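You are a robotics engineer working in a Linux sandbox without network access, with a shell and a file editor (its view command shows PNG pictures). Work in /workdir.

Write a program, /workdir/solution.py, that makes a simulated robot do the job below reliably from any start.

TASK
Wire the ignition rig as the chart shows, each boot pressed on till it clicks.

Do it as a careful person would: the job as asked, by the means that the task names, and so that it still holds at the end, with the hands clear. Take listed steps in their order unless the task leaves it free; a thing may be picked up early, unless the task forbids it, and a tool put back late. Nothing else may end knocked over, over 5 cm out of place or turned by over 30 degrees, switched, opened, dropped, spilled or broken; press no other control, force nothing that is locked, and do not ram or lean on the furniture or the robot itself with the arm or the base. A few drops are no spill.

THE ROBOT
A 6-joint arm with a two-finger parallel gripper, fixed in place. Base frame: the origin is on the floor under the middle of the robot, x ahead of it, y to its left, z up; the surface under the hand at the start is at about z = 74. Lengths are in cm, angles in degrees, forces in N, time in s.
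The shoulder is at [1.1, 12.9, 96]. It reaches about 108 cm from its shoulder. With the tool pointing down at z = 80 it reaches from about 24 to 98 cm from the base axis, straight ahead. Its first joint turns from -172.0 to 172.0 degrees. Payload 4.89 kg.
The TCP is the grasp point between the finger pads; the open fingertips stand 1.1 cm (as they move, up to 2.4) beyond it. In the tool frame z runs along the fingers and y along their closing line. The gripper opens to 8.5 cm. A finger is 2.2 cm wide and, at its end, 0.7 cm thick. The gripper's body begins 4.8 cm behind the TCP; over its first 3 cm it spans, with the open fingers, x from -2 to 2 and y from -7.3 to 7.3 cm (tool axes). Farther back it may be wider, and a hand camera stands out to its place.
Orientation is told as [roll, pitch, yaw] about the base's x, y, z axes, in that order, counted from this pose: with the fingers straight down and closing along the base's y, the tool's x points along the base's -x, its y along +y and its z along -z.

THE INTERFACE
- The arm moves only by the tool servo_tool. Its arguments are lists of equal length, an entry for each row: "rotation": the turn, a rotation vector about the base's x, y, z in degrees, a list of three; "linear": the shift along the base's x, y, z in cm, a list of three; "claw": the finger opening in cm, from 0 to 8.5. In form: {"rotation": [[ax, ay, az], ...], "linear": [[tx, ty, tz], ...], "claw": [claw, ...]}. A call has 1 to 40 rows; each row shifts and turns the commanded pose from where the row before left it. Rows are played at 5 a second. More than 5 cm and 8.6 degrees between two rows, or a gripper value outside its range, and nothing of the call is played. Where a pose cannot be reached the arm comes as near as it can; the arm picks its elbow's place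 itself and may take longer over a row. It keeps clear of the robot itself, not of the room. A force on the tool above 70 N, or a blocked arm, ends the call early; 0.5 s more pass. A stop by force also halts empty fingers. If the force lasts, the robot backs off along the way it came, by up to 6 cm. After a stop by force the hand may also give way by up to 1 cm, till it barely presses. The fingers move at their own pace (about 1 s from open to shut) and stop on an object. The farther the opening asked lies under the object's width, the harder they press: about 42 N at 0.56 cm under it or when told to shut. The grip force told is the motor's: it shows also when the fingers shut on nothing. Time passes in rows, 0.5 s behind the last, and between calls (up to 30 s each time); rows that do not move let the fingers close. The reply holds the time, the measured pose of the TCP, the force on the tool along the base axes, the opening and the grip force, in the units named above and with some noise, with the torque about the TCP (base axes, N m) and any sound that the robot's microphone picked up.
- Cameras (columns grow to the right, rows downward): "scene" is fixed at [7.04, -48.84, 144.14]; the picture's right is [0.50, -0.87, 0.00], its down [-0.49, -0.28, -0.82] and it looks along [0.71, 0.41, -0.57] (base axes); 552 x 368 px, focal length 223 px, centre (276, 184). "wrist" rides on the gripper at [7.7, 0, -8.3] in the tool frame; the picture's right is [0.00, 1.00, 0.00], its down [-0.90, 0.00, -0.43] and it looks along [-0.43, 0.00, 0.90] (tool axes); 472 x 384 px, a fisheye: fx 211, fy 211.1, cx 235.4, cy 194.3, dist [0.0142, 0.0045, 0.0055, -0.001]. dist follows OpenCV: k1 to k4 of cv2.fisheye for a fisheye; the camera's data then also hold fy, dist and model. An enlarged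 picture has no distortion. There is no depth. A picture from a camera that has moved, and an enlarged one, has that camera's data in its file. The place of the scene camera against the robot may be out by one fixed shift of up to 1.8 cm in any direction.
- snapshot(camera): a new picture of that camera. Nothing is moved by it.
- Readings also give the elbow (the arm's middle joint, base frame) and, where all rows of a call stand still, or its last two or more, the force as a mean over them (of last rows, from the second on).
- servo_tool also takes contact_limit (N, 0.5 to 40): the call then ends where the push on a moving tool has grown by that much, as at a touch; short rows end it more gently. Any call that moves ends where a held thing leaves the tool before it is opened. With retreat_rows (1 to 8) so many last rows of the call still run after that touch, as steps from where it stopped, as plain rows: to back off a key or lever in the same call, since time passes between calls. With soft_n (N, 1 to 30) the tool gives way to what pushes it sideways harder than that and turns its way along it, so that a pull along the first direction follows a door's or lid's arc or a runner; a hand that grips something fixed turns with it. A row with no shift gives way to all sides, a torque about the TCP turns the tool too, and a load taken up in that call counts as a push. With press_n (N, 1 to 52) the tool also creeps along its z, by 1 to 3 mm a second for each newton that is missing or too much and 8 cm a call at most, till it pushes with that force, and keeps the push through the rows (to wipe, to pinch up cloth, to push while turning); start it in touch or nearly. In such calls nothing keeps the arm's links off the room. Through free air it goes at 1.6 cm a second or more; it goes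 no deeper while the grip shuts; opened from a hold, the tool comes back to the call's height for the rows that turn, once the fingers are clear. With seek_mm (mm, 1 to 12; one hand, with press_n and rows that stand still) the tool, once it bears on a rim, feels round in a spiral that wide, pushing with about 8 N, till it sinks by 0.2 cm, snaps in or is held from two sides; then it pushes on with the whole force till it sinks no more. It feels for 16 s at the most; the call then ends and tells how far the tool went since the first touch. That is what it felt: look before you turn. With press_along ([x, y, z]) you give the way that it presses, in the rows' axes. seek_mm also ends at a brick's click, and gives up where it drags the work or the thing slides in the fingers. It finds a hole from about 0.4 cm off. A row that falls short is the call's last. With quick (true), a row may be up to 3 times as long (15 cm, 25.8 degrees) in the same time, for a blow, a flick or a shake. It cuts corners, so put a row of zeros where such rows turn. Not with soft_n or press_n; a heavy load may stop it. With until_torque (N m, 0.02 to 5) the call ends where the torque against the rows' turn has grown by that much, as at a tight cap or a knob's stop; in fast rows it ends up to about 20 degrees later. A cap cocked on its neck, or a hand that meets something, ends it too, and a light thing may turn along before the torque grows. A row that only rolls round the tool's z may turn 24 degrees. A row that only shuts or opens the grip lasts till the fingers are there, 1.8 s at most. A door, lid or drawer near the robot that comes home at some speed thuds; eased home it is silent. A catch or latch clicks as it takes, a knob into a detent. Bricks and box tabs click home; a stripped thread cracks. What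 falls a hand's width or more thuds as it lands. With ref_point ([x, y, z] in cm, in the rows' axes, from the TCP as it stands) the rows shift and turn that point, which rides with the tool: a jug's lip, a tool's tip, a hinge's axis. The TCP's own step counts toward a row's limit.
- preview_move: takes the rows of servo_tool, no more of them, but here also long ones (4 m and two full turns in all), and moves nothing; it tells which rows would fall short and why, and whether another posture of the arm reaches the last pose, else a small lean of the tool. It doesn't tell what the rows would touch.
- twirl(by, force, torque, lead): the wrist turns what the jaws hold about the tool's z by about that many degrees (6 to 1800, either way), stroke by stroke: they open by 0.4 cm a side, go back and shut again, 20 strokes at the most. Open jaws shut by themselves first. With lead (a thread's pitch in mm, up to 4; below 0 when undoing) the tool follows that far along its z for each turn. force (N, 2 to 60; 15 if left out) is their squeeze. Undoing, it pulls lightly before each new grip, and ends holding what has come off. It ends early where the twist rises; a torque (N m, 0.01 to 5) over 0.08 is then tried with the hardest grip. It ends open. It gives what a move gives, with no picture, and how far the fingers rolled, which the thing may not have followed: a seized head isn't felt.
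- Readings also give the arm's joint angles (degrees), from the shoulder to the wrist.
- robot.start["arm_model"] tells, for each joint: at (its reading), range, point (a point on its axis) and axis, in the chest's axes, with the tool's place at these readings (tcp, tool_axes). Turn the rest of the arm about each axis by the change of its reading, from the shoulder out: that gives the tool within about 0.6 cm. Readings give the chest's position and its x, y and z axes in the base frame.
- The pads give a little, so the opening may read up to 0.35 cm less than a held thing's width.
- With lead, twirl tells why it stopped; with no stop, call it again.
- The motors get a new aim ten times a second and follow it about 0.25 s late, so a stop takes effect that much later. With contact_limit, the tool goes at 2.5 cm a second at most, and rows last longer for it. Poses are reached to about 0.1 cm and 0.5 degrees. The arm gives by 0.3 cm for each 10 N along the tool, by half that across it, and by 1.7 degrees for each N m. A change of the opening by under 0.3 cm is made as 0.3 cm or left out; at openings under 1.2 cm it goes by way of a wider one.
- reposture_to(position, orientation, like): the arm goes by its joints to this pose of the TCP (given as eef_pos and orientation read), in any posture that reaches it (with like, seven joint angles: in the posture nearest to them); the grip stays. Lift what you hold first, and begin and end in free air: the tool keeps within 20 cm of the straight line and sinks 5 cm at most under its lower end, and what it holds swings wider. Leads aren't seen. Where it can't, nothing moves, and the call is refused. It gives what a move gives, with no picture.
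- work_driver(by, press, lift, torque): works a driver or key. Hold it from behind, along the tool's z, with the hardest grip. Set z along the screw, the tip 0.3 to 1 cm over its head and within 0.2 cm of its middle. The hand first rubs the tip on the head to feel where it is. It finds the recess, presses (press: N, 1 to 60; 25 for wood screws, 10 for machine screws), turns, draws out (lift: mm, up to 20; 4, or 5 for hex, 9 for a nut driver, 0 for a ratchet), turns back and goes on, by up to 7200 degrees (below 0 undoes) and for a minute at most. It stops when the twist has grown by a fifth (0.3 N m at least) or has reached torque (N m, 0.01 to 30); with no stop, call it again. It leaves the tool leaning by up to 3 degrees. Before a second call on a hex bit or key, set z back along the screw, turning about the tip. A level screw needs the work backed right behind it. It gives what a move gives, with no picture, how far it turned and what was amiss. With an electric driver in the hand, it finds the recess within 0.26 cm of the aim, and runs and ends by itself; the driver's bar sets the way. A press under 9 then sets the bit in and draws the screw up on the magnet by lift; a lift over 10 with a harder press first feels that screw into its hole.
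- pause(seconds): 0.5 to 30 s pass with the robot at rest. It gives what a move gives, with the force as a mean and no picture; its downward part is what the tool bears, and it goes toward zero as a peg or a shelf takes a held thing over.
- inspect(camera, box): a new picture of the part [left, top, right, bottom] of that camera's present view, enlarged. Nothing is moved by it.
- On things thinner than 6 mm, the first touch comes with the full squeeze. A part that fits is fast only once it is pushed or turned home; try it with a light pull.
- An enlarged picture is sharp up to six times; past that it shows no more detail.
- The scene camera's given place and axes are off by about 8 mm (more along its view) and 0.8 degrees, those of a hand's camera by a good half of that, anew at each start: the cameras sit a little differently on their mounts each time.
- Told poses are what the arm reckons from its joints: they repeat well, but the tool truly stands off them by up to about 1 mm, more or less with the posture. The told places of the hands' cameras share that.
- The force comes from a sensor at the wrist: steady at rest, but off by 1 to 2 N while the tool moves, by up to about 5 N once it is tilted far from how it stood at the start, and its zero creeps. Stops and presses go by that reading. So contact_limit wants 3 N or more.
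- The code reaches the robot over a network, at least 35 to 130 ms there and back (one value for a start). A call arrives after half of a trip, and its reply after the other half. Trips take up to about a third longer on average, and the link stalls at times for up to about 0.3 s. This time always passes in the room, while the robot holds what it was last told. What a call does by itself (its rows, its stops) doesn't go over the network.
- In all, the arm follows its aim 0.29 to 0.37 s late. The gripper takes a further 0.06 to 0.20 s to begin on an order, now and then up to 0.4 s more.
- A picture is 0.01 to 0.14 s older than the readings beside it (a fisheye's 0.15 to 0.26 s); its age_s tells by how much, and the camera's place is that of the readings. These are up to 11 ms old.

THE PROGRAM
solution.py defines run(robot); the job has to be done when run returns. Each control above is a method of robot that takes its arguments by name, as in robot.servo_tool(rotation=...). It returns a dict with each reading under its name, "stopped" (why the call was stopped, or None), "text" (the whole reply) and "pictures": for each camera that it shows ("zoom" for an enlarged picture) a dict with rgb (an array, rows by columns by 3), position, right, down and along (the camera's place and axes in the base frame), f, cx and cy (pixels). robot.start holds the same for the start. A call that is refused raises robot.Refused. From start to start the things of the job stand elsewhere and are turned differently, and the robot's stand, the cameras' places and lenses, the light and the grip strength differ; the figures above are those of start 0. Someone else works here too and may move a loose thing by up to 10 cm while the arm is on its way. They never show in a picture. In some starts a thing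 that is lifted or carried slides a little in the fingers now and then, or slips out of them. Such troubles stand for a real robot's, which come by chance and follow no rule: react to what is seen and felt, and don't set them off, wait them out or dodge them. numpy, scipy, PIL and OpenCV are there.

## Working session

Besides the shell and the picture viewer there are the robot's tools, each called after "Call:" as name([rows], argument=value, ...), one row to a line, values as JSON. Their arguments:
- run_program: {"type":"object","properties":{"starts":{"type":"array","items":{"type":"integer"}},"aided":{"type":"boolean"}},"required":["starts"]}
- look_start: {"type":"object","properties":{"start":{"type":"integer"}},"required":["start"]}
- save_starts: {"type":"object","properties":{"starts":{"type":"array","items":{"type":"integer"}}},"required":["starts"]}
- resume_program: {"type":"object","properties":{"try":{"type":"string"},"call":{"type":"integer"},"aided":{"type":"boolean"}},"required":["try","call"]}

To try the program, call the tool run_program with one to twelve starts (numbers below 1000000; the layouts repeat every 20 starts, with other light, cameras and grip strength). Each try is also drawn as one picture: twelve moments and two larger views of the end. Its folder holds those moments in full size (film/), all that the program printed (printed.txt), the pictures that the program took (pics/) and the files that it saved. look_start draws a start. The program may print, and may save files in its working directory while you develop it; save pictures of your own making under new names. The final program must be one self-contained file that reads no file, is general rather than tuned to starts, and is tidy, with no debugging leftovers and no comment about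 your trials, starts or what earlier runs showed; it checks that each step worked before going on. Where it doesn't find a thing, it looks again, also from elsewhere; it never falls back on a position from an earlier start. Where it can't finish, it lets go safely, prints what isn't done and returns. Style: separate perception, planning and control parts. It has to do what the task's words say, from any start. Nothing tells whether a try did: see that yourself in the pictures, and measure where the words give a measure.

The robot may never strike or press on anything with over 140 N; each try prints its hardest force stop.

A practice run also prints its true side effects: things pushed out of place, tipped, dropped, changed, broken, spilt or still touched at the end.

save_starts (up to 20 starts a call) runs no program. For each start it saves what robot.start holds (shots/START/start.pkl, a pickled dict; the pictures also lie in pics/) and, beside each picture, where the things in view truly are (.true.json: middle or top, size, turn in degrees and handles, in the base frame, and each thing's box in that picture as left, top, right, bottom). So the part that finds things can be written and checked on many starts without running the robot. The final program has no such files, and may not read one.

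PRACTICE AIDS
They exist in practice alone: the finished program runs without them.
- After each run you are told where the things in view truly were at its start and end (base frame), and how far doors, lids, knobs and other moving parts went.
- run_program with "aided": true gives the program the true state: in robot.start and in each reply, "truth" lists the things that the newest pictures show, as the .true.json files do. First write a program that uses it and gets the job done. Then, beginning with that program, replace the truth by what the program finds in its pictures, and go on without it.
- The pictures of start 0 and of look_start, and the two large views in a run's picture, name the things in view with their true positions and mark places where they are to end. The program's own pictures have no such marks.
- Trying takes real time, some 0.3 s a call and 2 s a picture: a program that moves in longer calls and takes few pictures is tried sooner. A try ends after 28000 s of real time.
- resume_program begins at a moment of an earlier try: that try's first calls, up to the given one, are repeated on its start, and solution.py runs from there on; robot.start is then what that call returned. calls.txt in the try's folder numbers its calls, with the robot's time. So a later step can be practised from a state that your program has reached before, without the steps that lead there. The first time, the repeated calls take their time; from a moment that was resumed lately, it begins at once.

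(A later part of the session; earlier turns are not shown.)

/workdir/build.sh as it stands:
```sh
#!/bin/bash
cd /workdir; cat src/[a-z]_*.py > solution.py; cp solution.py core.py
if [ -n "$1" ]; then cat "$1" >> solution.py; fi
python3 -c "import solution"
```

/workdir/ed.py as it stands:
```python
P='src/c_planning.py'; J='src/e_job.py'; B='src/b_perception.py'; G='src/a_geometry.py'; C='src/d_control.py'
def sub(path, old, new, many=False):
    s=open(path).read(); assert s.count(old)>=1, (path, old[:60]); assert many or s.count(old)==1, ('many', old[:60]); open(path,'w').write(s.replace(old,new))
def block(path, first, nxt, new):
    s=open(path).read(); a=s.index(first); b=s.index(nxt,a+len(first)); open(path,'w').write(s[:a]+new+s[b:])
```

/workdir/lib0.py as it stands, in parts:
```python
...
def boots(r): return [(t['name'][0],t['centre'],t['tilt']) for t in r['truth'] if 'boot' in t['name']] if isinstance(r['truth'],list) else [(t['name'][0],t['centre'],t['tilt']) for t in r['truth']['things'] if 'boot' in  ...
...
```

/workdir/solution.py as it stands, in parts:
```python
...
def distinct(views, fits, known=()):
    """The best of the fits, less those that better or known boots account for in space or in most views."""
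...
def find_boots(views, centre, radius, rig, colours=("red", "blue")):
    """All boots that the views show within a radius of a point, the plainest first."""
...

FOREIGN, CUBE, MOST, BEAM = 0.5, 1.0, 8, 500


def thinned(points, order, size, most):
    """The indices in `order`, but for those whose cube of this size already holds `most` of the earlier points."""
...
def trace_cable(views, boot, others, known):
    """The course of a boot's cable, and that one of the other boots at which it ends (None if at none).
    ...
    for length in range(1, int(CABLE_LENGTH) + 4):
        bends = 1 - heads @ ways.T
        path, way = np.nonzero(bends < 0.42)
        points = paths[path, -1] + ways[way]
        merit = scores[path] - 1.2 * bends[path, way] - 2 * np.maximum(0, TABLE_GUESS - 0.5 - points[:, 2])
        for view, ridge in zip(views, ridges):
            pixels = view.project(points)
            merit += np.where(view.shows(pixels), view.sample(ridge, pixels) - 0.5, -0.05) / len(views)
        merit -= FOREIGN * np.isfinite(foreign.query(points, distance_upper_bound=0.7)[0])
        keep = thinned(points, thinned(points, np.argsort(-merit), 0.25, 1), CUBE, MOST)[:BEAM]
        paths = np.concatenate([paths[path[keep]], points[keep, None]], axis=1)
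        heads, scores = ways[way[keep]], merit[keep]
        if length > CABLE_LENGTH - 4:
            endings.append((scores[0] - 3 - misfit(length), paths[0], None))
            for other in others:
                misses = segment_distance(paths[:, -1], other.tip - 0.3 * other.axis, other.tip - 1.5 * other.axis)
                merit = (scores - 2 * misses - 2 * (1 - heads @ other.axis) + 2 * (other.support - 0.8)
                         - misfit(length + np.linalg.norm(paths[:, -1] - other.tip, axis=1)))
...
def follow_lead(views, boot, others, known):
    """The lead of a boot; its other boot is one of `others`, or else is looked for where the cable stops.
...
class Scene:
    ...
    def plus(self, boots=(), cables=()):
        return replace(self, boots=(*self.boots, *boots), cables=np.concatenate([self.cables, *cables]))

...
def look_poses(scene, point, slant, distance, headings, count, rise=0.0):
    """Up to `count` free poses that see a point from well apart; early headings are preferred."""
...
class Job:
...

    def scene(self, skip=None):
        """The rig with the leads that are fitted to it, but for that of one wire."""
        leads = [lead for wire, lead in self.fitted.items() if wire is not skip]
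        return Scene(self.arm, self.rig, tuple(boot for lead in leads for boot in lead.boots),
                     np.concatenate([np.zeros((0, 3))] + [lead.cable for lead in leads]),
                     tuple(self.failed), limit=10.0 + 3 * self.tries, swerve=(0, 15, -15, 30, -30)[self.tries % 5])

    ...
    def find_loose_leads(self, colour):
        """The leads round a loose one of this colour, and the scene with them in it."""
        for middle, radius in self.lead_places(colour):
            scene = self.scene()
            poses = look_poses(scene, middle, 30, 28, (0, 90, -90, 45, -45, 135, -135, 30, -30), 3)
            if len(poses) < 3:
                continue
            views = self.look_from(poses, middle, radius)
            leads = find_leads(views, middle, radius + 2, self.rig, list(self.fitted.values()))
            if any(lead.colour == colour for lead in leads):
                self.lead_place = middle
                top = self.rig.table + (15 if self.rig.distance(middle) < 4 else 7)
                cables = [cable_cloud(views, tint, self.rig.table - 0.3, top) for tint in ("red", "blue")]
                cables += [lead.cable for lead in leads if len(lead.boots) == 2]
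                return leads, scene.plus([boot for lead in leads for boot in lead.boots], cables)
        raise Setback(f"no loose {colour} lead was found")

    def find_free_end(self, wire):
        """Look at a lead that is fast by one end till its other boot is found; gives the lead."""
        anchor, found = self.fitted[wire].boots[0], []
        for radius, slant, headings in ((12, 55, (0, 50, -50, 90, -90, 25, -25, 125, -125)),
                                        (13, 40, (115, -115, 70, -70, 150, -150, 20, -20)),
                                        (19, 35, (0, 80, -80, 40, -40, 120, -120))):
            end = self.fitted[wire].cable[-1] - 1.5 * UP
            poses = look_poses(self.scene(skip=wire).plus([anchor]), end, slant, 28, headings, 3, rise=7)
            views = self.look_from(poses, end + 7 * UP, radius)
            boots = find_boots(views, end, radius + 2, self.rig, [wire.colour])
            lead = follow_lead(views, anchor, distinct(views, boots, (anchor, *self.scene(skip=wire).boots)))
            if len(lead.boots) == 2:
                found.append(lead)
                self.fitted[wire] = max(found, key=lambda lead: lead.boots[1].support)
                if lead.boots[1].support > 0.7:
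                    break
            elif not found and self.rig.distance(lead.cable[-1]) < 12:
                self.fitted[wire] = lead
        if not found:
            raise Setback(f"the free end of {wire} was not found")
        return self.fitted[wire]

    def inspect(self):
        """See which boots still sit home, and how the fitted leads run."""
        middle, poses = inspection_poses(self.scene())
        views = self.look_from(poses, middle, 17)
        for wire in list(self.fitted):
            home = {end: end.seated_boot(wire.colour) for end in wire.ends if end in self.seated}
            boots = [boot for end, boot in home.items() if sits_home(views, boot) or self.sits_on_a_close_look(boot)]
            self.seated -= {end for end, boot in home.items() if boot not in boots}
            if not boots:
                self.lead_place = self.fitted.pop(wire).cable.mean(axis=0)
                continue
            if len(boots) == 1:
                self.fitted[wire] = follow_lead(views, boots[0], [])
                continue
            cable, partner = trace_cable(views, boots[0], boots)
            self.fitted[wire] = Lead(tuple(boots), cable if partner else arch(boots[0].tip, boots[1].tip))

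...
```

View /workdir/m1.png

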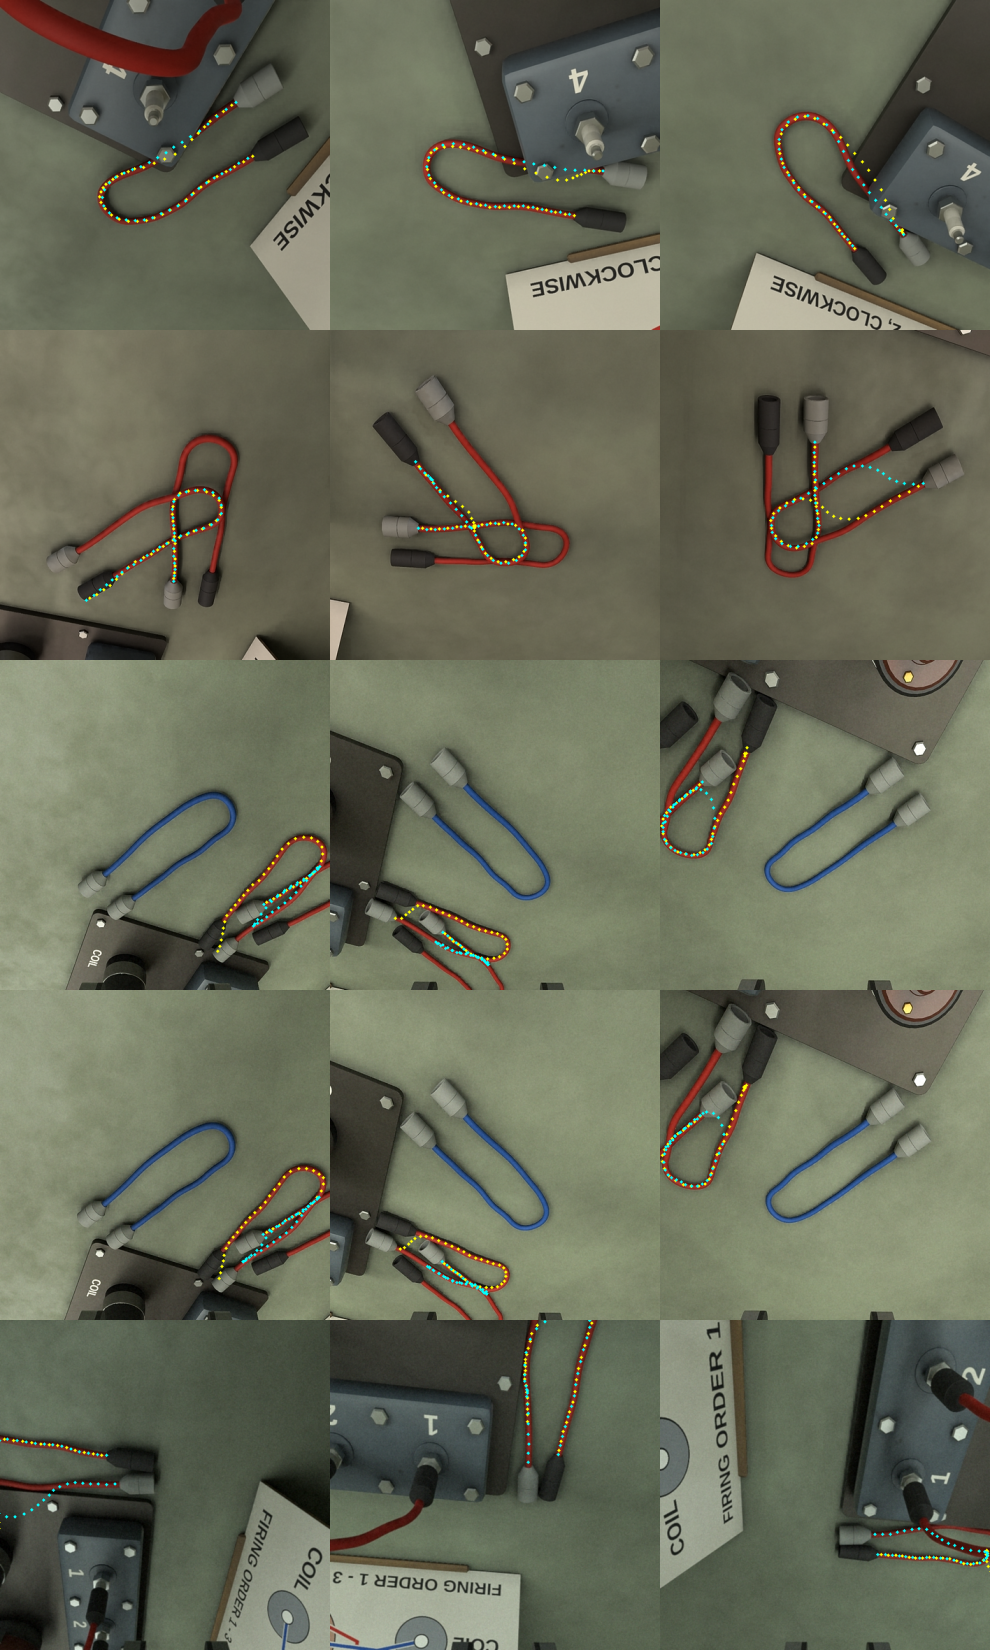

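```bash
cd /workdir && cat > e_tr2.py <<'EOF'
from ed import *
sub(B, "FOREIGN, CUBE, MOST, BEAM = 0.5, 1.0, 8, 500\n\n\n", "")
sub(B, "merit -= FOREIGN *", "merit -= 0.5 *")
sub(B, "0.25, 1), CUBE, MOST)[:BEAM]", "0.25, 1), 1.0, 8)[:500]")
sub(J, '''    def scene(self, skip=None):
        """The rig with the leads that are fitted to it, but for that of one wire."""
        leads = [lead for wire, lead in self.fitted.items() if wire is not skip]
''', '''    def fitted_leads(self, skip=None):
        return [lead for wire, lead in self.fitted.items() if wire is not skip]

    def scene(self, skip=None):
        """The rig with the leads that are fitted to it, but for that of one wire."""
        leads = self.fitted_leads(skip)
''')
sub(J, "self.rig, list(self.fitted.values()))", "self.rig, self.fitted_leads())")
sub(J, '''            boots = find_boots(views, end, radius + 2, self.rig, [wire.colour])
            lead = follow_lead(views, anchor, distinct(views, boots, (anchor, *self.scene(skip=wire).boots)))
''', '''            boots = distinct(views, find_boots(views, end, radius + 2, self.rig, [wire.colour]), scene.boots)
            lead = follow_lead(views, anchor, boots, self.fitted_leads(skip=wire))
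''')
sub(J, '''        anchor, found = self.fitted[wire].boots[0], []
''', '''        anchor, found = self.fitted[wire].boots[0], []
        scene = self.scene(skip=wire).plus([anchor])
''')
sub(J, "look_poses(self.scene(skip=wire).plus([anchor]), end,", "look_poses(scene, end,")
sub(J, "follow_lead(views, boots[0], [])", "follow_lead(views, boots[0], [], self.fitted_leads(skip=wire))")
sub(J, "trace_cable(views, boots[0], boots)", "trace_cable(views, boots[0], boots, [])")
EOF
PYTHONPATH=. python3 e_tr2.py && ./build.sh && awk 'length>120' solution.py; diff final_v4.py solution.py; grep -n "follow_lead(\|trace_cable(" solution.py; python3 -m pyflakes solution.py 2>&1 | head
```

```text
855c855,863
< def trace_cable(views, boot, others):
---
> def thinned(points, order, size, most):
>     """The indices in `order`, but for those whose cube of this size already holds `most` of the earlier points."""
>     cubes = np.round(points[order] / size).astype(int) @ [1, 2 ** 12, 2 ** 24]
>     by_cube = np.argsort(cubes, kind="stable")
>     earlier = np.arange(len(order)) - np.searchsorted(cubes[by_cube], cubes[by_cube])
>     return order[np.sort(by_cube[earlier < most])]
> 
> 
> def trace_cable(views, boot, others, known):
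858a867
>     These are kept spread out, and shun the cables of the known leads.
862a872
>     foreign = cKDTree(np.concatenate([np.zeros((0, 3))] + [lead.cable for lead in known]))
877,879c887,888
<         order = np.argsort(-merit)[:5000]
<         cells = np.round(points[order] / 0.25).astype(int) @ [1, 2 ** 12, 2 ** 24]
<         keep = order[np.sort(np.unique(cells, return_index=True)[1])[:400]]
---
>         merit -= 0.5 * np.isfinite(foreign.query(points, distance_upper_bound=0.7)[0])
>         keep = thinned(points, thinned(points, np.argsort(-merit), 0.25, 1), 1.0, 8)[:500]
893,895c902,908
< def follow_lead(views, boot, others):
<     """The lead of a boot; its other boot is one of `others`, or else is looked for where the cable stops."""
<     cable, partner = trace_cable(views, boot, others)
---
> def follow_lead(views, boot, others, known):
>     """The lead of a boot; its other boot is one of `others`, or else is looked for where the cable stops.
> 
>     It shares nothing with the known leads.
>     """
>     spoken_for = [boot, *(end for lead in known for end in lead.boots)]
>     cable, partner = trace_cable(views, boot, others, known)
900c913
<         fits = distinct(views, fits, [boot, *(other for other in others if other.support > 0.7)])
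---
>         fits = distinct(views, fits, spoken_for + [other for other in others if other.support > 0.7])
902c915
<             cable, partner = trace_cable(views, boot, fits)
---
>             cable, partner = trace_cable(views, boot, fits, known)
921c934
<         lead = follow_lead(views, boots[0], boots)
---
>         lead = follow_lead(views, boots[0], boots, known)
1801a1815,1817
>     def fitted_leads(self, skip=None):
>         return [lead for wire, lead in self.fitted.items() if wire is not skip]
> 
1804c1820
<         leads = [lead for wire, lead in self.fitted.items() if wire is not skip]
---
>         leads = self.fitted_leads(skip)
1928c1944
<             leads = find_leads(views, middle, radius + 2, self.rig, list(self.fitted.values()))
---
>             leads = find_leads(views, middle, radius + 2, self.rig, self.fitted_leads())
1939a1956
>         scene = self.scene(skip=wire).plus([anchor])
1944c1961
<             poses = look_poses(self.scene(skip=wire).plus([anchor]), end, slant, 28, headings, 3, rise=7)
---
>             poses = look_poses(scene, end, slant, 28, headings, 3, rise=7)
1946,1947c1963,1964
<             boots = find_boots(views, end, radius + 2, self.rig, [wire.colour])
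<             lead = follow_lead(views, anchor, distinct(views, boots, (anchor, *self.scene(skip=wire).boots)))
---
>             boots = distinct(views, find_boots(views, end, radius + 2, self.rig, [wire.colour]), scene.boots)
>             lead = follow_lead(views, anchor, boots, self.fitted_leads(skip=wire))
1971c1988
<                 self.fitted[wire] = follow_lead(views, boots[0], [])
---
>                 self.fitted[wire] = follow_lead(views, boots[0], [], self.fitted_leads(skip=wire))
1973c1990
<             cable, partner = trace_cable(views, boots[0], boots)
---
>             cable, partner = trace_cable(views, boots[0], boots, [])
863:def trace_cable(views, boot, others, known):
902:def follow_lead(views, boot, others, known):
908:    cable, partner = trace_cable(views, boot, others, known)
915:            cable, partner = trace_cable(views, boot, fits, known)
934:        lead = follow_lead(views, boots[0], boots, known)
1964:            lead = follow_lead(views, anchor, boots, self.fitted_leads(skip=wire))
1988:                self.fitted[wire] = follow_lead(views, boots[0], [], self.fitted_leads(skip=wire))
1990:            cable, partner = trace_cable(views, boots[0], boots, [])
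python3.13: No module named pyflakes
```

Call:
run_program(starts=[127,207,203,214])

```text
start 127: the program ran to its end; ended at 1214 s after 469 calls; force stops 0; side effects: none; picture: runs/042_start127/film.png
truly, at the start (base frame, cm): blue coil lead middle [55.9, 24.1, 74.4]; short tower boot middle [56.1, 15.0, 74.9], turned -64.0 degrees; short tower boot middle [60.3, 16.2, 74.9], turned -94.0 degrees; red plug lead middle [68.2, 19.1, 74.4]; short tower boot middle [65.7, 10.1, 74.9], turned -86.0 degrees; long plug boot middle [70.1, 10.4, 74.8], turned -92.0 degrees; red plug lead middle [87.3, 16.4, 74.4]; short tower boot middle [80.9, 9.7, 74.9], turned -115.0 degrees; long plug boot middle [84.9, 7.9, 74.8], turned -121.0 degrees; red plug lead middle [55.0, -41.9, 74.4]; short tower boot middle [55.3, -32.6, 74.9], turned -101.0 degrees; long plug boot middle [59.4, -34.2, 74.8], turned -54.0 degrees; red plug lead middle [68.8, -40.8, 74.4]; short tower boot middle [71.0, -31.8, 74.9], turned -112.0 degrees; long plug boot middle [74.7, -34.2, 74.8], turned -66.0 degrees
truly, at the end (base frame, cm): blue coil lead middle [62.3, -7.0, 92.8]; short tower boot middle [61.0, 0.5, 85.2], turned 121.0 degrees; short tower boot middle [61.7, -13.5, 83.8], turned -170.0 degrees; red plug lead middle [66.7, -17.9, 91.1]; short tower boot middle [59.4, -15.8, 82.6], turned -125.0 degrees; long plug boot middle [73.7, -21.4, 83.3], turned -90.0 degrees; red plug lead middle [68.6, -5.0, 91.1]; short tower boot middle [64.1, -11.1, 82.6], turned 11.0 degrees; long plug boot middle [73.7, 1.4, 83.3], turned -105.0 degrees; red plug lead middle [66.4, -9.0, 90.8]; short tower boot middle [59.4, -11.1, 82.6], turned -24.0 degrees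; long plug boot middle [73.7, -6.2, 83.3], turned 89.0 degrees; red plug lead middle [69.1, -16.8, 89.6]; short tower boot middle [64.1, -15.8, 82.6], turned -70.0 degrees; long plug boot middle [73.7, -13.8, 83.3], turned 60.0 degrees

start 207: the program ran to its end; ended at 1194 s after 464 calls; force stops 0; side effects: none; picture: runs/042_start207/film.png
truly, at the start (base frame, cm): blue coil lead middle [55.9, 24.1, 74.4]; short tower boot middle [56.1, 15.0, 74.9], turned -64.0 degrees; short tower boot middle [60.3, 16.2, 74.9], turned -94.0 degrees; red plug lead middle [68.2, 19.1, 74.4]; short tower boot middle [65.7, 10.1, 74.9], turned -86.0 degrees; long plug boot middle [70.1, 10.4, 74.8], turned -92.0 degrees; red plug lead middle [87.3, 16.4, 74.4]; short tower boot middle [80.9, 9.7, 74.9], turned -115.0 degrees; long plug boot middle [84.9, 7.9, 74.8], turned -121.0 degrees; red plug lead middle [55.0, -41.9, 74.4]; short tower boot middle [55.3, -32.6, 74.9], turned -101.0 degrees; long plug boot middle [59.4, -34.2, 74.8], turned -54.0 degrees; red plug lead middle [68.8, -40.8, 74.4]; short tower boot middle [71.0, -31.8, 74.9], turned -112.0 degrees; long plug boot middle [74.7, -34.2, 74.8], turned -66.0 degrees
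truly, at the end (base frame, cm): blue coil lead middle [62.4, -7.0, 92.8]; short tower boot middle [61.0, 0.5, 85.2], turned 120.0 degrees; short tower boot middle [61.7, -13.5, 83.8], turned -171.0 degrees; red plug lead middle [68.6, -14.7, 91.6]; short tower boot middle [64.1, -15.8, 82.6], turned -57.0 degrees; long plug boot middle [73.7, -13.8, 83.3], turned -73.0 degrees; red plug lead middle [66.6, -17.9, 91.1]; short tower boot middle [59.4, -15.8, 82.6], turned -122.0 degrees; long plug boot middle [73.7, -21.4, 83.3], turned -88.0 degrees; red plug lead middle [69.1, -5.1, 91.0]; short tower boot middle [64.1, -11.1, 82.6], turned 9.0 degrees; long plug boot middle [73.7, 1.4, 83.3], turned -106.0 degrees; red plug lead middle [66.5, -9.2, 90.8]; short tower boot middle [59.4, -11.1, 82.6], turned -22.0 degrees; long plug boot middle [73.7, -6.3, 83.3], turned 89.0 degrees

start 203: the program ran to its end; ended at 1264 s after 498 calls; force stops 0; side effects: none; picture: runs/042_start203/film.png
truly, at the start (base frame, cm): blue coil lead middle [44.1, 1.5, 74.4]; short tower boot middle [40.0, -6.6, 74.9], turned -168.0 degrees; short tower boot middle [44.3, -7.6, 74.9], turned -108.0 degrees; red plug lead middle [46.9, 8.3, 75.0]; short tower boot middle [52.8, 1.6, 75.0], turned 60.0 degrees; long plug boot middle [53.7, 3.4, 74.9], turned -24.0 degrees; red plug lead middle [72.1, 10.5, 74.4]; short tower boot middle [68.3, 2.0, 74.9], turned -95.0 degrees; long plug boot middle [72.7, 1.6, 74.8], turned -101.0 degrees; red plug lead middle [50.7, -49.5, 74.4]; short tower boot middle [43.7, -43.5, 74.9], turned -49.0 degrees; long plug boot middle [47.6, -41.3, 74.8], turned -3.0 degrees; red plug lead middle [70.4, -52.6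, 74.4]; short tower boot middle [64.0, -45.9, 74.9], turned -55.0 degrees; long plug boot middle [68.1, -44.1, 74.8], turned -9.0 degrees
truly, at the end (base frame, cm): blue coil lead middle [57.4, -17.0, 92.8]; short tower boot middle [56.0, -9.5, 85.2], turned 120.0 degrees; short tower boot middle [56.7, -23.5, 83.8], turned -172.0 degrees; red plug lead middle [63.3, -25.6, 91.1]; short tower boot middle [59.0, -25.8, 82.6], turned -57.0 degrees; long plug boot middle [68.6, -23.9, 83.3], turned 60.0 degrees; red plug lead middle [61.5, -28.2, 91.1]; short tower boot middle [54.4, -25.8, 82.6], turned -121.0 degrees; long plug boot middle [68.7, -31.5, 83.3], turned -88.0 degrees; red plug lead middle [63.9, -15.0, 91.0]; short tower boot middle [59.1, -21.1, 82.6], turned 12.0 degrees; long plug boot middle [68.7, -8.6, 83.3], turned -106.0 degrees; red plug lead middle [61.4, -19.2, 90.8]; short tower boot middle [54.4, -21.1, 82.6], turned -23.0 degrees; long plug boot middle [68.7, -16.3, 83.3], turned 91.0 degrees

start 214: the program ran to its end; ended at 1271 s after 485 calls; force stops 0; side effects: none; picture: runs/042_start214/film.png
truly, at the start (base frame, cm): blue coil lead middle [51.3, 14.1, 74.4]; short tower boot middle [49.7, 5.1, 74.9], turned -76.0 degrees; short tower boot middle [54.0, 5.4, 74.9], turned -105.0 degrees; red plug lead middle [72.9, 17.2, 74.8]; short tower boot middle [65.3, 11.8, 74.9], turned -57.0 degrees; long plug boot middle [68.9, 9.3, 74.8], turned -36.0 degrees; red plug lead middle [76.4, 19.8, 74.6]; short tower boot middle [76.7, 10.5, 75.0], turned -76.0 degrees; long plug boot middle [80.1, 12.0, 74.8], turned -3.0 degrees; red plug lead middle [53.0, -49.3, 74.4]; short tower boot middle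 [50.7, -40.3, 74.9], turned -84.0 degrees; long plug boot middle [55.1, -40.7, 74.8], turned -38.0 degrees; red plug lead middle [84.4, -47.9, 74.4]; short tower boot middle [78.4, -40.9, 74.9], turned -58.0 degrees; long plug boot middle [82.6, -39.3, 74.8], turned -12.0 degrees
truly, at the end (base frame, cm): blue coil lead middle [61.9, -12.0, 92.6]; short tower boot middle [61.7, -18.5, 83.8], turned -10.0 degrees; short tower boot middle [61.0, -4.5, 85.2], turned -119.0 degrees; red plug lead middle [68.5, -19.5, 91.6]; short tower boot middle [64.0, -20.8, 82.6], turned -71.0 degrees; long plug boot middle [73.7, -18.9, 83.3], turned -73.0 degrees; red plug lead middle [66.1, -23.0, 90.8]; short tower boot middle [59.3, -20.9, 82.6], turned -47.0 degrees; long plug boot middle [73.6, -26.4, 83.3], turned 16.0 degrees; red plug lead middle [69.0, -10.0, 91.0]; short tower boot middle [64.1, -16.1, 82.6], turned 8.0 degrees; long plug boot middle [73.7, -3.6, 83.3], turned -105.0 degrees; red plug lead middle [66.5, -14.1, 90.8]; short tower boot middle [59.4, -16.1, 82.6], turned -27.0 degrees; long plug boot middle [73.7, -11.3, 83.3], turned 88.0 degrees
```

View /workdir/runs/042_start207/film.png

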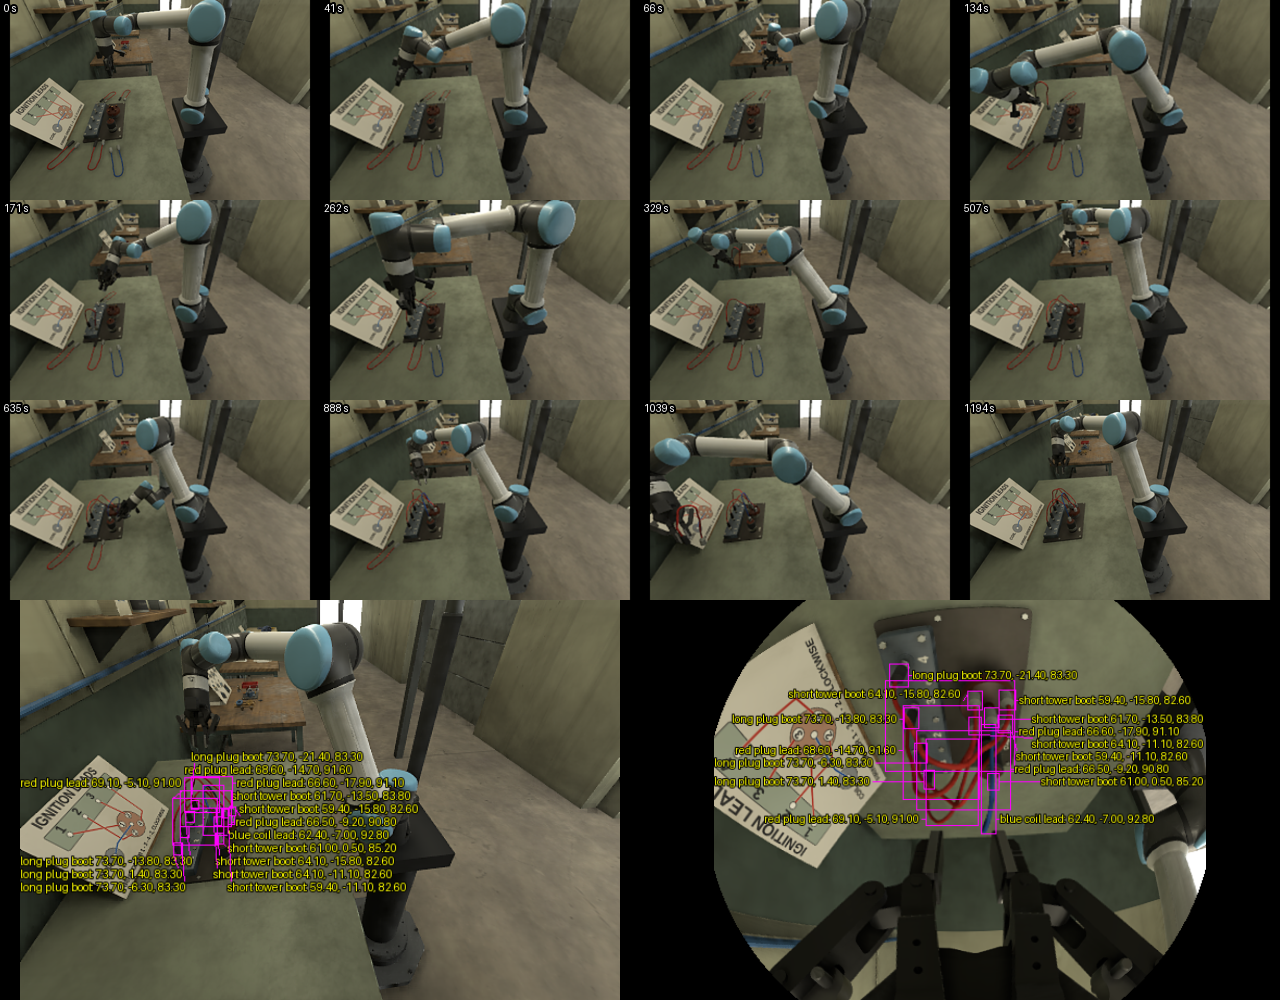

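```bash
cd /workdir && cp solution.py final_v5.py
```

```text
(no output)
```

Call:
run_program(starts=[201,202,206,208,210,219,238,209])

```text
start 201: the program ran to its end; ended at 1387 s after 519 calls; force stops 0; side effects: none; picture: runs/043_start201/film.png
truly, at the start (base frame, cm): blue coil lead middle [64.7, 23.9, 74.4]; short tower boot middle [58.7, 16.9, 74.9], turned -69.0 degrees; short tower boot middle [62.5, 15.2, 74.9], turned -122.0 degrees; red plug lead middle [76.9, 23.4, 74.8]; short tower boot middle [76.0, 14.2, 75.5], turned -87.0 degrees; long plug boot middle [73.7, 15.3, 74.9], turned -50.0 degrees; red plug lead middle [82.7, 26.6, 74.4]; short tower boot middle [76.1, 20.1, 74.9], turned 52.0 degrees; long plug boot middle [80.0, 18.1, 74.8], turned -116.0 degrees; red plug lead middle [63.1, -41.2, 74.4]; short tower boot middle [64.3, -32.0, 74.9], turned -106.0 degrees; long plug boot middle [68.2, -34.0, 74.8], turned -60.0 degrees; red plug lead middle [77.9, -37.0, 74.4]; short tower boot middle [74.0, -28.7, 74.9], turned -73.0 degrees; long plug boot middle [78.4, -28.2, 74.8], turned -27.0 degrees
truly, at the end (base frame, cm): blue coil lead middle [67.1, -2.0, 92.6]; short tower boot middle [66.7, -8.5, 83.8], turned 0.0 degrees; short tower boot middle [66.0, 5.5, 85.2], turned -118.0 degrees; red plug lead middle [73.0, -11.0, 90.9]; short tower boot middle [69.1, -10.8, 82.6], turned -65.0 degrees; long plug boot middle [78.7, -8.8, 83.3], turned 76.0 degrees; red plug lead middle [71.5, -13.5, 91.1]; short tower boot middle [64.4, -10.8, 82.6], turned -130.0 degrees; long plug boot middle [78.7, -16.5, 83.3], turned -90.0 degrees; red plug lead middle [73.0, 0.4, 90.7]; short tower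 boot middle [69.1, -6.1, 82.6], turned 10.0 degrees; long plug boot middle [78.7, 6.3, 83.3], turned 76.0 degrees; red plug lead middle [71.3, -3.7, 90.7]; short tower boot middle [64.4, -6.1, 82.6], turned -11.0 degrees; long plug boot middle [78.7, -1.2, 83.3], turned 90.0 degrees

start 202: the program ran to its end; ended at 1392 s after 536 calls; force stops 0; side effects: none; picture: runs/043_start202/film.png
truly, at the start (base frame, cm): blue coil lead middle [56.3, 23.3, 74.4]; short tower boot middle [50.5, 16.2, 74.9], turned -105.0 degrees; short tower boot middle [54.5, 14.3, 74.9], turned -134.0 degrees; red plug lead middle [72.8, 37.2, 74.8]; short tower boot middle [68.5, 29.5, 75.1], turned 175.0 degrees; long plug boot middle [72.4, 28.8, 74.8], turned -177.0 degrees; red plug lead middle [79.9, 30.8, 74.4]; short tower boot middle [80.0, 21.6, 74.9], turned -84.0 degrees; long plug boot middle [83.7, 22.8, 74.8], turned -80.0 degrees; red plug lead middle [54.1, -23.3, 74.4]; short tower boot middle [53.2, -14.0, 74.9], turned -93.0 degrees; long plug boot middle [57.5, -15.1, 74.8], turned -47.0 degrees; red plug lead middle [78.7, -29.7, 74.4]; short tower boot middle [73.1, -22.3, 74.9], turned -62.0 degrees; long plug boot middle [77.3, -21.0, 74.8], turned -15.0 degrees
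truly, at the end (base frame, cm): blue coil lead middle [67.3, 2.6, 92.1]; short tower boot middle [66.7, -3.5, 83.8], turned 0.0 degrees; short tower boot middle [66.0, 10.5, 85.2], turned 151.0 degrees; red plug lead middle [70.9, 1.3, 90.9]; short tower boot middle [64.4, -1.1, 82.6], turned -31.0 degrees; long plug boot middle [78.7, 3.8, 83.3], turned 75.0 degrees; red plug lead middle [73.2, 5.8, 90.9]; short tower boot middle [69.1, -1.1, 82.6], turned -104.0 degrees; long plug boot middle [78.7, 11.4, 83.3], turned -60.0 degrees; red plug lead middle [74.0, -6.8, 90.0]; short tower boot middle [69.1, -5.8, 82.6], turned -67.0 degrees; long plug boot middle [78.6, -3.8, 83.3], turned 75.0 degrees; red plug lead middle [70.6, -9.4, 90.5]; short tower boot middle [64.4, -5.8, 82.6], turned -148.0 degrees; long plug boot middle [78.7, -11.4, 83.3], turned 90.0 degrees
Trying again: the lead is not in the fingers.

start 206: the program ran to its end; ended at 1315 s after 520 calls; force stops 0; side effects: none; picture: runs/043_start206/film.png
truly, at the start (base frame, cm): blue coil lead middle [61.3, 18.8, 74.4]; short tower boot middle [58.3, 10.2, 74.9], turned -85.0 degrees; short tower boot middle [62.7, 9.8, 74.9], turned -114.0 degrees; red plug lead middle [76.6, 28.2, 74.4]; short tower boot middle [72.6, 19.8, 74.9], turned -97.0 degrees; long plug boot middle [77.0, 19.4, 74.8], turned -103.0 degrees; red plug lead middle [93.1, 22.1, 74.4]; short tower boot middle [90.4, 13.2, 74.9], turned -88.0 degrees; long plug boot middle [94.8, 13.4, 74.8], turned -94.0 degrees; red plug lead middle [73.4, -40.5, 74.4]; short tower boot middle [69.9, -31.9, 74.9], turned -76.0 degrees; long plug boot middle [74.3, -31.7, 74.8], turned -30.0 degrees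; long plug boot middle [94.1, -16.6, 74.8], turned -66.0 degrees
truly, at the end (base frame, cm): blue coil lead middle [72.3, -2.0, 92.8]; short tower boot middle [71.0, 5.5, 85.2], turned 121.0 degrees; short tower boot middle [71.7, -8.5, 83.8], turned -170.0 degrees; red plug lead middle [78.6, -9.5, 91.6]; short tower boot middle [74.1, -10.8, 82.6], turned -81.0 degrees; long plug boot middle [83.7, -8.8, 83.3], turned -89.0 degrees; red plug lead middle [76.6, -13.1, 91.1]; short tower boot middle [69.4, -10.8, 82.6], turned -119.0 degrees; long plug boot middle [83.7, -16.4, 83.3], turned -104.0 degrees; red plug lead middle [78.8, 0.2, 91.0]; short tower boot middle [74.1, -6.1, 82.6], turned 34.0 degrees; long plug boot middle [83.7, 6.4, 83.3], turned -90.0 degrees; red plug lead middle [76.4, -3.8, 90.8]; short tower boot middle [69.4, -6.1, 82.6], turned -14.0 degrees; long plug boot middle [83.7, -1.2, 83.3], turned 93.0 degrees

start 208: the program ran to its end; ended at 1209 s after 482 calls; force stops 0; side effects: none; picture: runs/043_start208/film.png
truly, at the start (base frame, cm): blue coil lead middle [65.7, 33.8, 74.8]; short tower boot middle [60.2, 26.4, 75.0], turned -30.0 degrees; short tower boot middle [66.1, 24.3, 75.0], turned -26.0 degrees; red plug lead middle [67.6, 32.6, 74.6]; short tower boot middle [71.2, 23.7, 74.9], turned -159.0 degrees; long plug boot middle [75.5, 28.1, 74.9], turned -90.0 degrees; red plug lead middle [83.7, 37.0, 74.4]; short tower boot middle [80.9, 28.1, 74.9], turned -88.0 degrees; long plug boot middle [85.4, 28.3, 74.8], turned -94.0 degrees; red plug lead middle [67.1, -33.7, 74.4]; short tower boot middle [64.0, -24.9, 74.9], turned -80.0 degrees; long plug boot middle [68.5, -24.9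, 74.8], turned -33.0 degrees; red plug lead middle [79.4, -35.0, 74.4]; short tower boot middle [78.2, -25.8, 74.9], turned -91.0 degrees; long plug boot middle [82.6, -26.7, 74.8], turned -45.0 degrees
truly, at the end (base frame, cm): blue coil lead middle [71.7, 3.1, 92.7]; short tower boot middle [71.7, -3.5, 83.8], turned -4.0 degrees; short tower boot middle [71.0, 10.5, 85.2], turned -106.0 degrees; red plug lead middle [78.7, -4.6, 91.6]; short tower boot middle [74.1, -5.8, 82.6], turned -81.0 degrees; long plug boot middle [83.7, -3.9, 83.3], turned -90.0 degrees; red plug lead middle [76.6, -8.0, 91.1]; short tower boot middle [69.4, -5.8, 82.6], turned -122.0 degrees; long plug boot middle [83.7, -11.4, 83.3], turned -90.0 degrees; red plug lead middle [78.9, 5.2, 91.0]; short tower boot middle [74.1, -1.1, 82.6], turned 13.0 degrees; long plug boot middle [83.6, 11.4, 83.3], turned -61.0 degrees; red plug lead middle [76.6, 0.8, 90.7]; short tower boot middle [69.4, -1.1, 82.6], turned -2.0 degrees; long plug boot middle [83.7, 3.7, 83.3], turned 90.0 degrees

start 210: the program ran to its end; ended at 1930 s after 715 calls; force stops 0; side effects: none; picture: runs/043_start210/film.png
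truly, at the start (base frame, cm): blue coil lead middle [50.7, 19.5, 74.5]; short tower boot middle [44.4, 13.8, 74.9], turned 85.0 degrees; short tower boot middle [47.8, 11.1, 74.9], turned 20.0 degrees; red plug lead middle [57.8, 31.4, 74.4]; short tower boot middle [55.7, 22.3, 74.9], turned 2.0 degrees; long plug boot middle [60.1, 22.8, 74.8], turned -89.0 degrees; red plug lead middle [83.5, 32.7, 74.4]; short tower boot middle [76.5, 26.4, 74.9], turned -119.0 degrees; long plug boot middle [80.4, 24.3, 74.8], turned -125.0 degrees; red plug lead middle [49.4, -20.8, 74.4]; short tower boot middle [49.1, -11.6, 74.9], turned -97.0 degrees; long plug boot middle [53.3, -12.9, 74.8], turned -50.0 degrees; red plug lead middle [80.3, -31.3, 74.4]; short tower boot middle [77.7, -22.4, 74.9], turned -83.0 degrees; long plug boot middle [82.2, -22.7, 74.8], turned -36.0 degrees
truly, at the end (base frame, cm): blue coil lead middle [60.1, 2.7, 92.3]; short tower boot middle [61.7, -3.5, 83.8], turned -8.0 degrees; short tower boot middle [61.0, 10.5, 85.2], turned -120.0 degrees; red plug lead middle [66.5, -8.1, 91.1]; short tower boot middle [59.4, -5.8, 82.6], turned -122.0 degrees; long plug boot middle [73.7, -11.4, 83.3], turned -91.0 degrees; red plug lead middle [69.0, -5.6, 89.2]; short tower boot middle [68.3, -6.1, 78.5], turned -84.0 degrees; long plug boot middle [73.7, -3.9, 83.3], turned -75.0 degrees; red plug lead middle [69.0, 5.0, 91.0]; short tower boot middle [64.1, -1.1, 82.6], turned 9.0 degrees; long plug boot middle [73.7, 11.4, 83.3], turned -104.0 degrees; red plug lead middle [66.4, 0.8, 90.8]; short tower boot middle [59.4, -1.1, 82.6], turned -32.0 degrees; long plug boot middle [73.6, 3.8, 83.3], turned 89.0 degrees
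Trying again: the lead is not in the fingers.
Trying again: the boot sits badly in the fingers.
Trying again: the free end of the red lead from the plug 3 to the rear right tower cannot be got at.
Trying again: the free end of the red lead from the plug 3 to the rear right tower cannot be got at.
Trying again: the free end of the red lead from the plug 3 to the rear right tower cannot be got at.
Trying again: the free end of the red lead from the plug 3 to the rear right tower cannot be got at.
Trying again: the free end of the red lead from the plug 3 to the rear right tower cannot be got at.
Not done: the red lead from the plug 3 to the rear right tower.

start 219: the program ran to its end; ended at 1340 s after 540 calls; force stops 0; side effects: none; picture: runs/043_start219/film.png
truly, at the start (base frame, cm): blue coil lead middle [45.3, 24.8, 74.4]; short tower boot middle [42.3, 16.2, 74.9], turned -85.0 degrees; short tower boot middle [46.7, 15.8, 74.9], turned -114.0 degrees; red plug lead middle [64.2, 29.5, 74.4]; short tower boot middle [64.1, 20.2, 74.9], turned -72.0 degrees; long plug boot middle [68.3, 21.6, 74.8], turned -78.0 degrees; red plug lead middle [74.9, 27.9, 74.4]; short tower boot middle [74.9, 18.6, 74.9], turned -71.0 degrees; long plug boot middle [79.1, 20.1, 74.8], turned -77.0 degrees; red plug lead middle [54.4, -25.4, 74.7]; short tower boot middle [47.6, -19.1, 74.9], turned -159.0 degrees; long plug boot middle [51.6, -17.0, 74.8], turned -82.0 degrees; red plug lead middle [68.7, -39.9, 74.4]; short tower boot middle [70.5, -30.8, 74.9], turned -110.0 degrees; long plug boot middle [74.3, -33.0, 74.8], turned -63.0 degrees
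truly, at the end (base frame, cm): blue coil lead middle [62.0, -2.0, 92.6]; short tower boot middle [61.7, -8.5, 83.8], turned -3.0 degrees; short tower boot middle [61.0, 5.5, 85.2], turned -121.0 degrees; red plug lead middle [66.6, -13.4, 91.1]; short tower boot middle [59.4, -10.8, 82.6], turned -123.0 degrees; long plug boot middle [73.7, -16.5, 83.3], turned -90.0 degrees; red plug lead middle [69.1, -1.5, 89.7]; short tower boot middle [64.1, -6.1, 82.6], turned -74.0 degrees; long plug boot middle [73.6, 6.3, 83.3], turned 122.0 degrees; red plug lead middle [68.1, -11.7, 90.6]; short tower boot middle [64.1, -10.9, 82.6], turned -72.0 degrees; long plug boot middle [73.7, -8.8, 83.3], turned 61.0 degrees; red plug lead middle [66.1, -3.5, 90.7]; short tower boot middle [59.4, -6.1, 82.6], turned -21.0 degrees; long plug boot middle [73.7, -1.2, 83.3], turned 104.0 degrees
Trying again: the lead is not in the fingers.

start 238: the program ran to its end; ended at 1186 s after 460 calls; force stops 0; side effects: none; picture: runs/043_start238/film.png
truly, at the start (base frame, cm): blue coil lead middle [43.1, 25.1, 74.7]; short tower boot middle [37.9, 17.8, 74.9], turned 158.0 degrees; short tower boot middle [40.0, 16.9, 75.0], turned -177.0 degrees; red plug lead middle [48.0, 24.3, 74.7]; short tower boot middle [47.8, 15.1, 74.9], turned -171.0 degrees; long plug boot middle [50.3, 16.1, 74.8], turned -149.0 degrees; red plug lead middle [72.3, 19.0, 74.4]; short tower boot middle [75.0, 10.1, 74.9], turned -54.0 degrees; long plug boot middle [78.5, 12.7, 74.8], turned -60.0 degrees; red plug lead middle [47.9, -26.6, 74.4]; short tower boot middle [40.6, -20.9, 74.9], turned -46.0 degrees; long plug boot middle [44.3, -18.5, 74.8], turned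 0.0 degrees; red plug lead middle [59.4, -34.9, 74.4]; short tower boot middle [59.0, -25.6, 74.9], turned -96.0 degrees; long plug boot middle [63.2, -26.9, 74.8], turned -50.0 degrees
truly, at the end (base frame, cm): blue coil lead middle [57.5, -2.2, 92.6]; short tower boot middle [56.0, 5.5, 85.2], turned 62.0 degrees; short tower boot middle [56.7, -8.5, 83.8], turned -172.0 degrees; red plug lead middle [63.7, -9.6, 91.6]; short tower boot middle [59.1, -10.8, 82.6], turned -69.0 degrees; long plug boot middle [68.7, -8.9, 83.3], turned -75.0 degrees; red plug lead middle [61.6, -13.0, 91.1]; short tower boot middle [54.4, -10.8, 82.6], turned -122.0 degrees; long plug boot middle [68.7, -16.4, 83.3], turned -90.0 degrees; red plug lead middle [64.0, 0.0, 91.0]; short tower boot middle [59.1, -6.1, 82.6], turned 10.0 degrees; long plug boot middle [68.7, 6.5, 83.3], turned -104.0 degrees; red plug lead middle [61.4, -4.1, 90.9]; short tower boot middle [54.4, -6.1, 82.6], turned -49.0 degrees; long plug boot middle [68.7, -1.2, 83.3], turned 88.0 degrees

start 209: the program ran to its end; ended at 1257 s after 506 calls; force stops 0; side effects: none; picture: runs/043_start209/film.png
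truly, at the start (base frame, cm): blue coil lead middle [51.9, 5.6, 74.4]; short tower boot middle [50.1, -3.3, 74.9], turned -77.0 degrees; short tower boot middle [54.5, -3.2, 74.9], turned -107.0 degrees; red plug lead middle [72.8, 14.2, 74.4]; short tower boot middle [69.6, 5.4, 74.9], turned -91.0 degrees; long plug boot middle [74.0, 5.4, 74.8], turned -97.0 degrees; red plug lead middle [88.8, 9.7, 74.4]; short tower boot middle [85.1, 1.1, 74.9], turned -94.0 degrees; long plug boot middle [89.5, 0.9, 74.8], turned -100.0 degrees; red plug lead middle [64.6, -50.2, 74.4]; short tower boot middle [66.6, -41.1, 74.9], turned -111.0 degrees; long plug boot middle [70.4, -43.5, 74.8], turned -65.0 degrees; red plug lead middle [86.3, -48.3, 74.4]; short tower boot middle [81.3, -40.5, 74.9], turned -66.0 degrees; long plug boot middle [85.6, -39.4, 74.8], turned -20.0 degrees
truly, at the end (base frame, cm): blue coil lead middle [67.3, -17.0, 92.8]; short tower boot middle [66.0, -9.5, 85.2], turned 120.0 degrees; short tower boot middle [66.7, -23.5, 83.8], turned -171.0 degrees; red plug lead middle [71.3, -18.3, 91.1]; short tower boot middle [64.4, -21.1, 82.6], turned -157.0 degrees; long plug boot middle [78.6, -16.3, 83.3], turned -77.0 degrees; red plug lead middle [71.5, -28.2, 91.1]; short tower boot middle [64.4, -25.8, 82.6], turned -119.0 degrees; long plug boot middle [78.7, -31.5, 83.3], turned -106.0 degrees; red plug lead middle [74.4, -15.4, 91.0]; short tower boot middle [69.1, -21.1, 82.6], turned 8.0 degrees; long plug boot middle [78.7, -8.6, 83.3], turned -105.0 degrees; red plug lead middle [74.2, -27.1, 89.7]; short tower boot middle [69.1, -25.9, 82.6], turned -68.0 degrees; long plug boot middle [78.7, -23.8, 83.3], turned 75.0 degrees
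```

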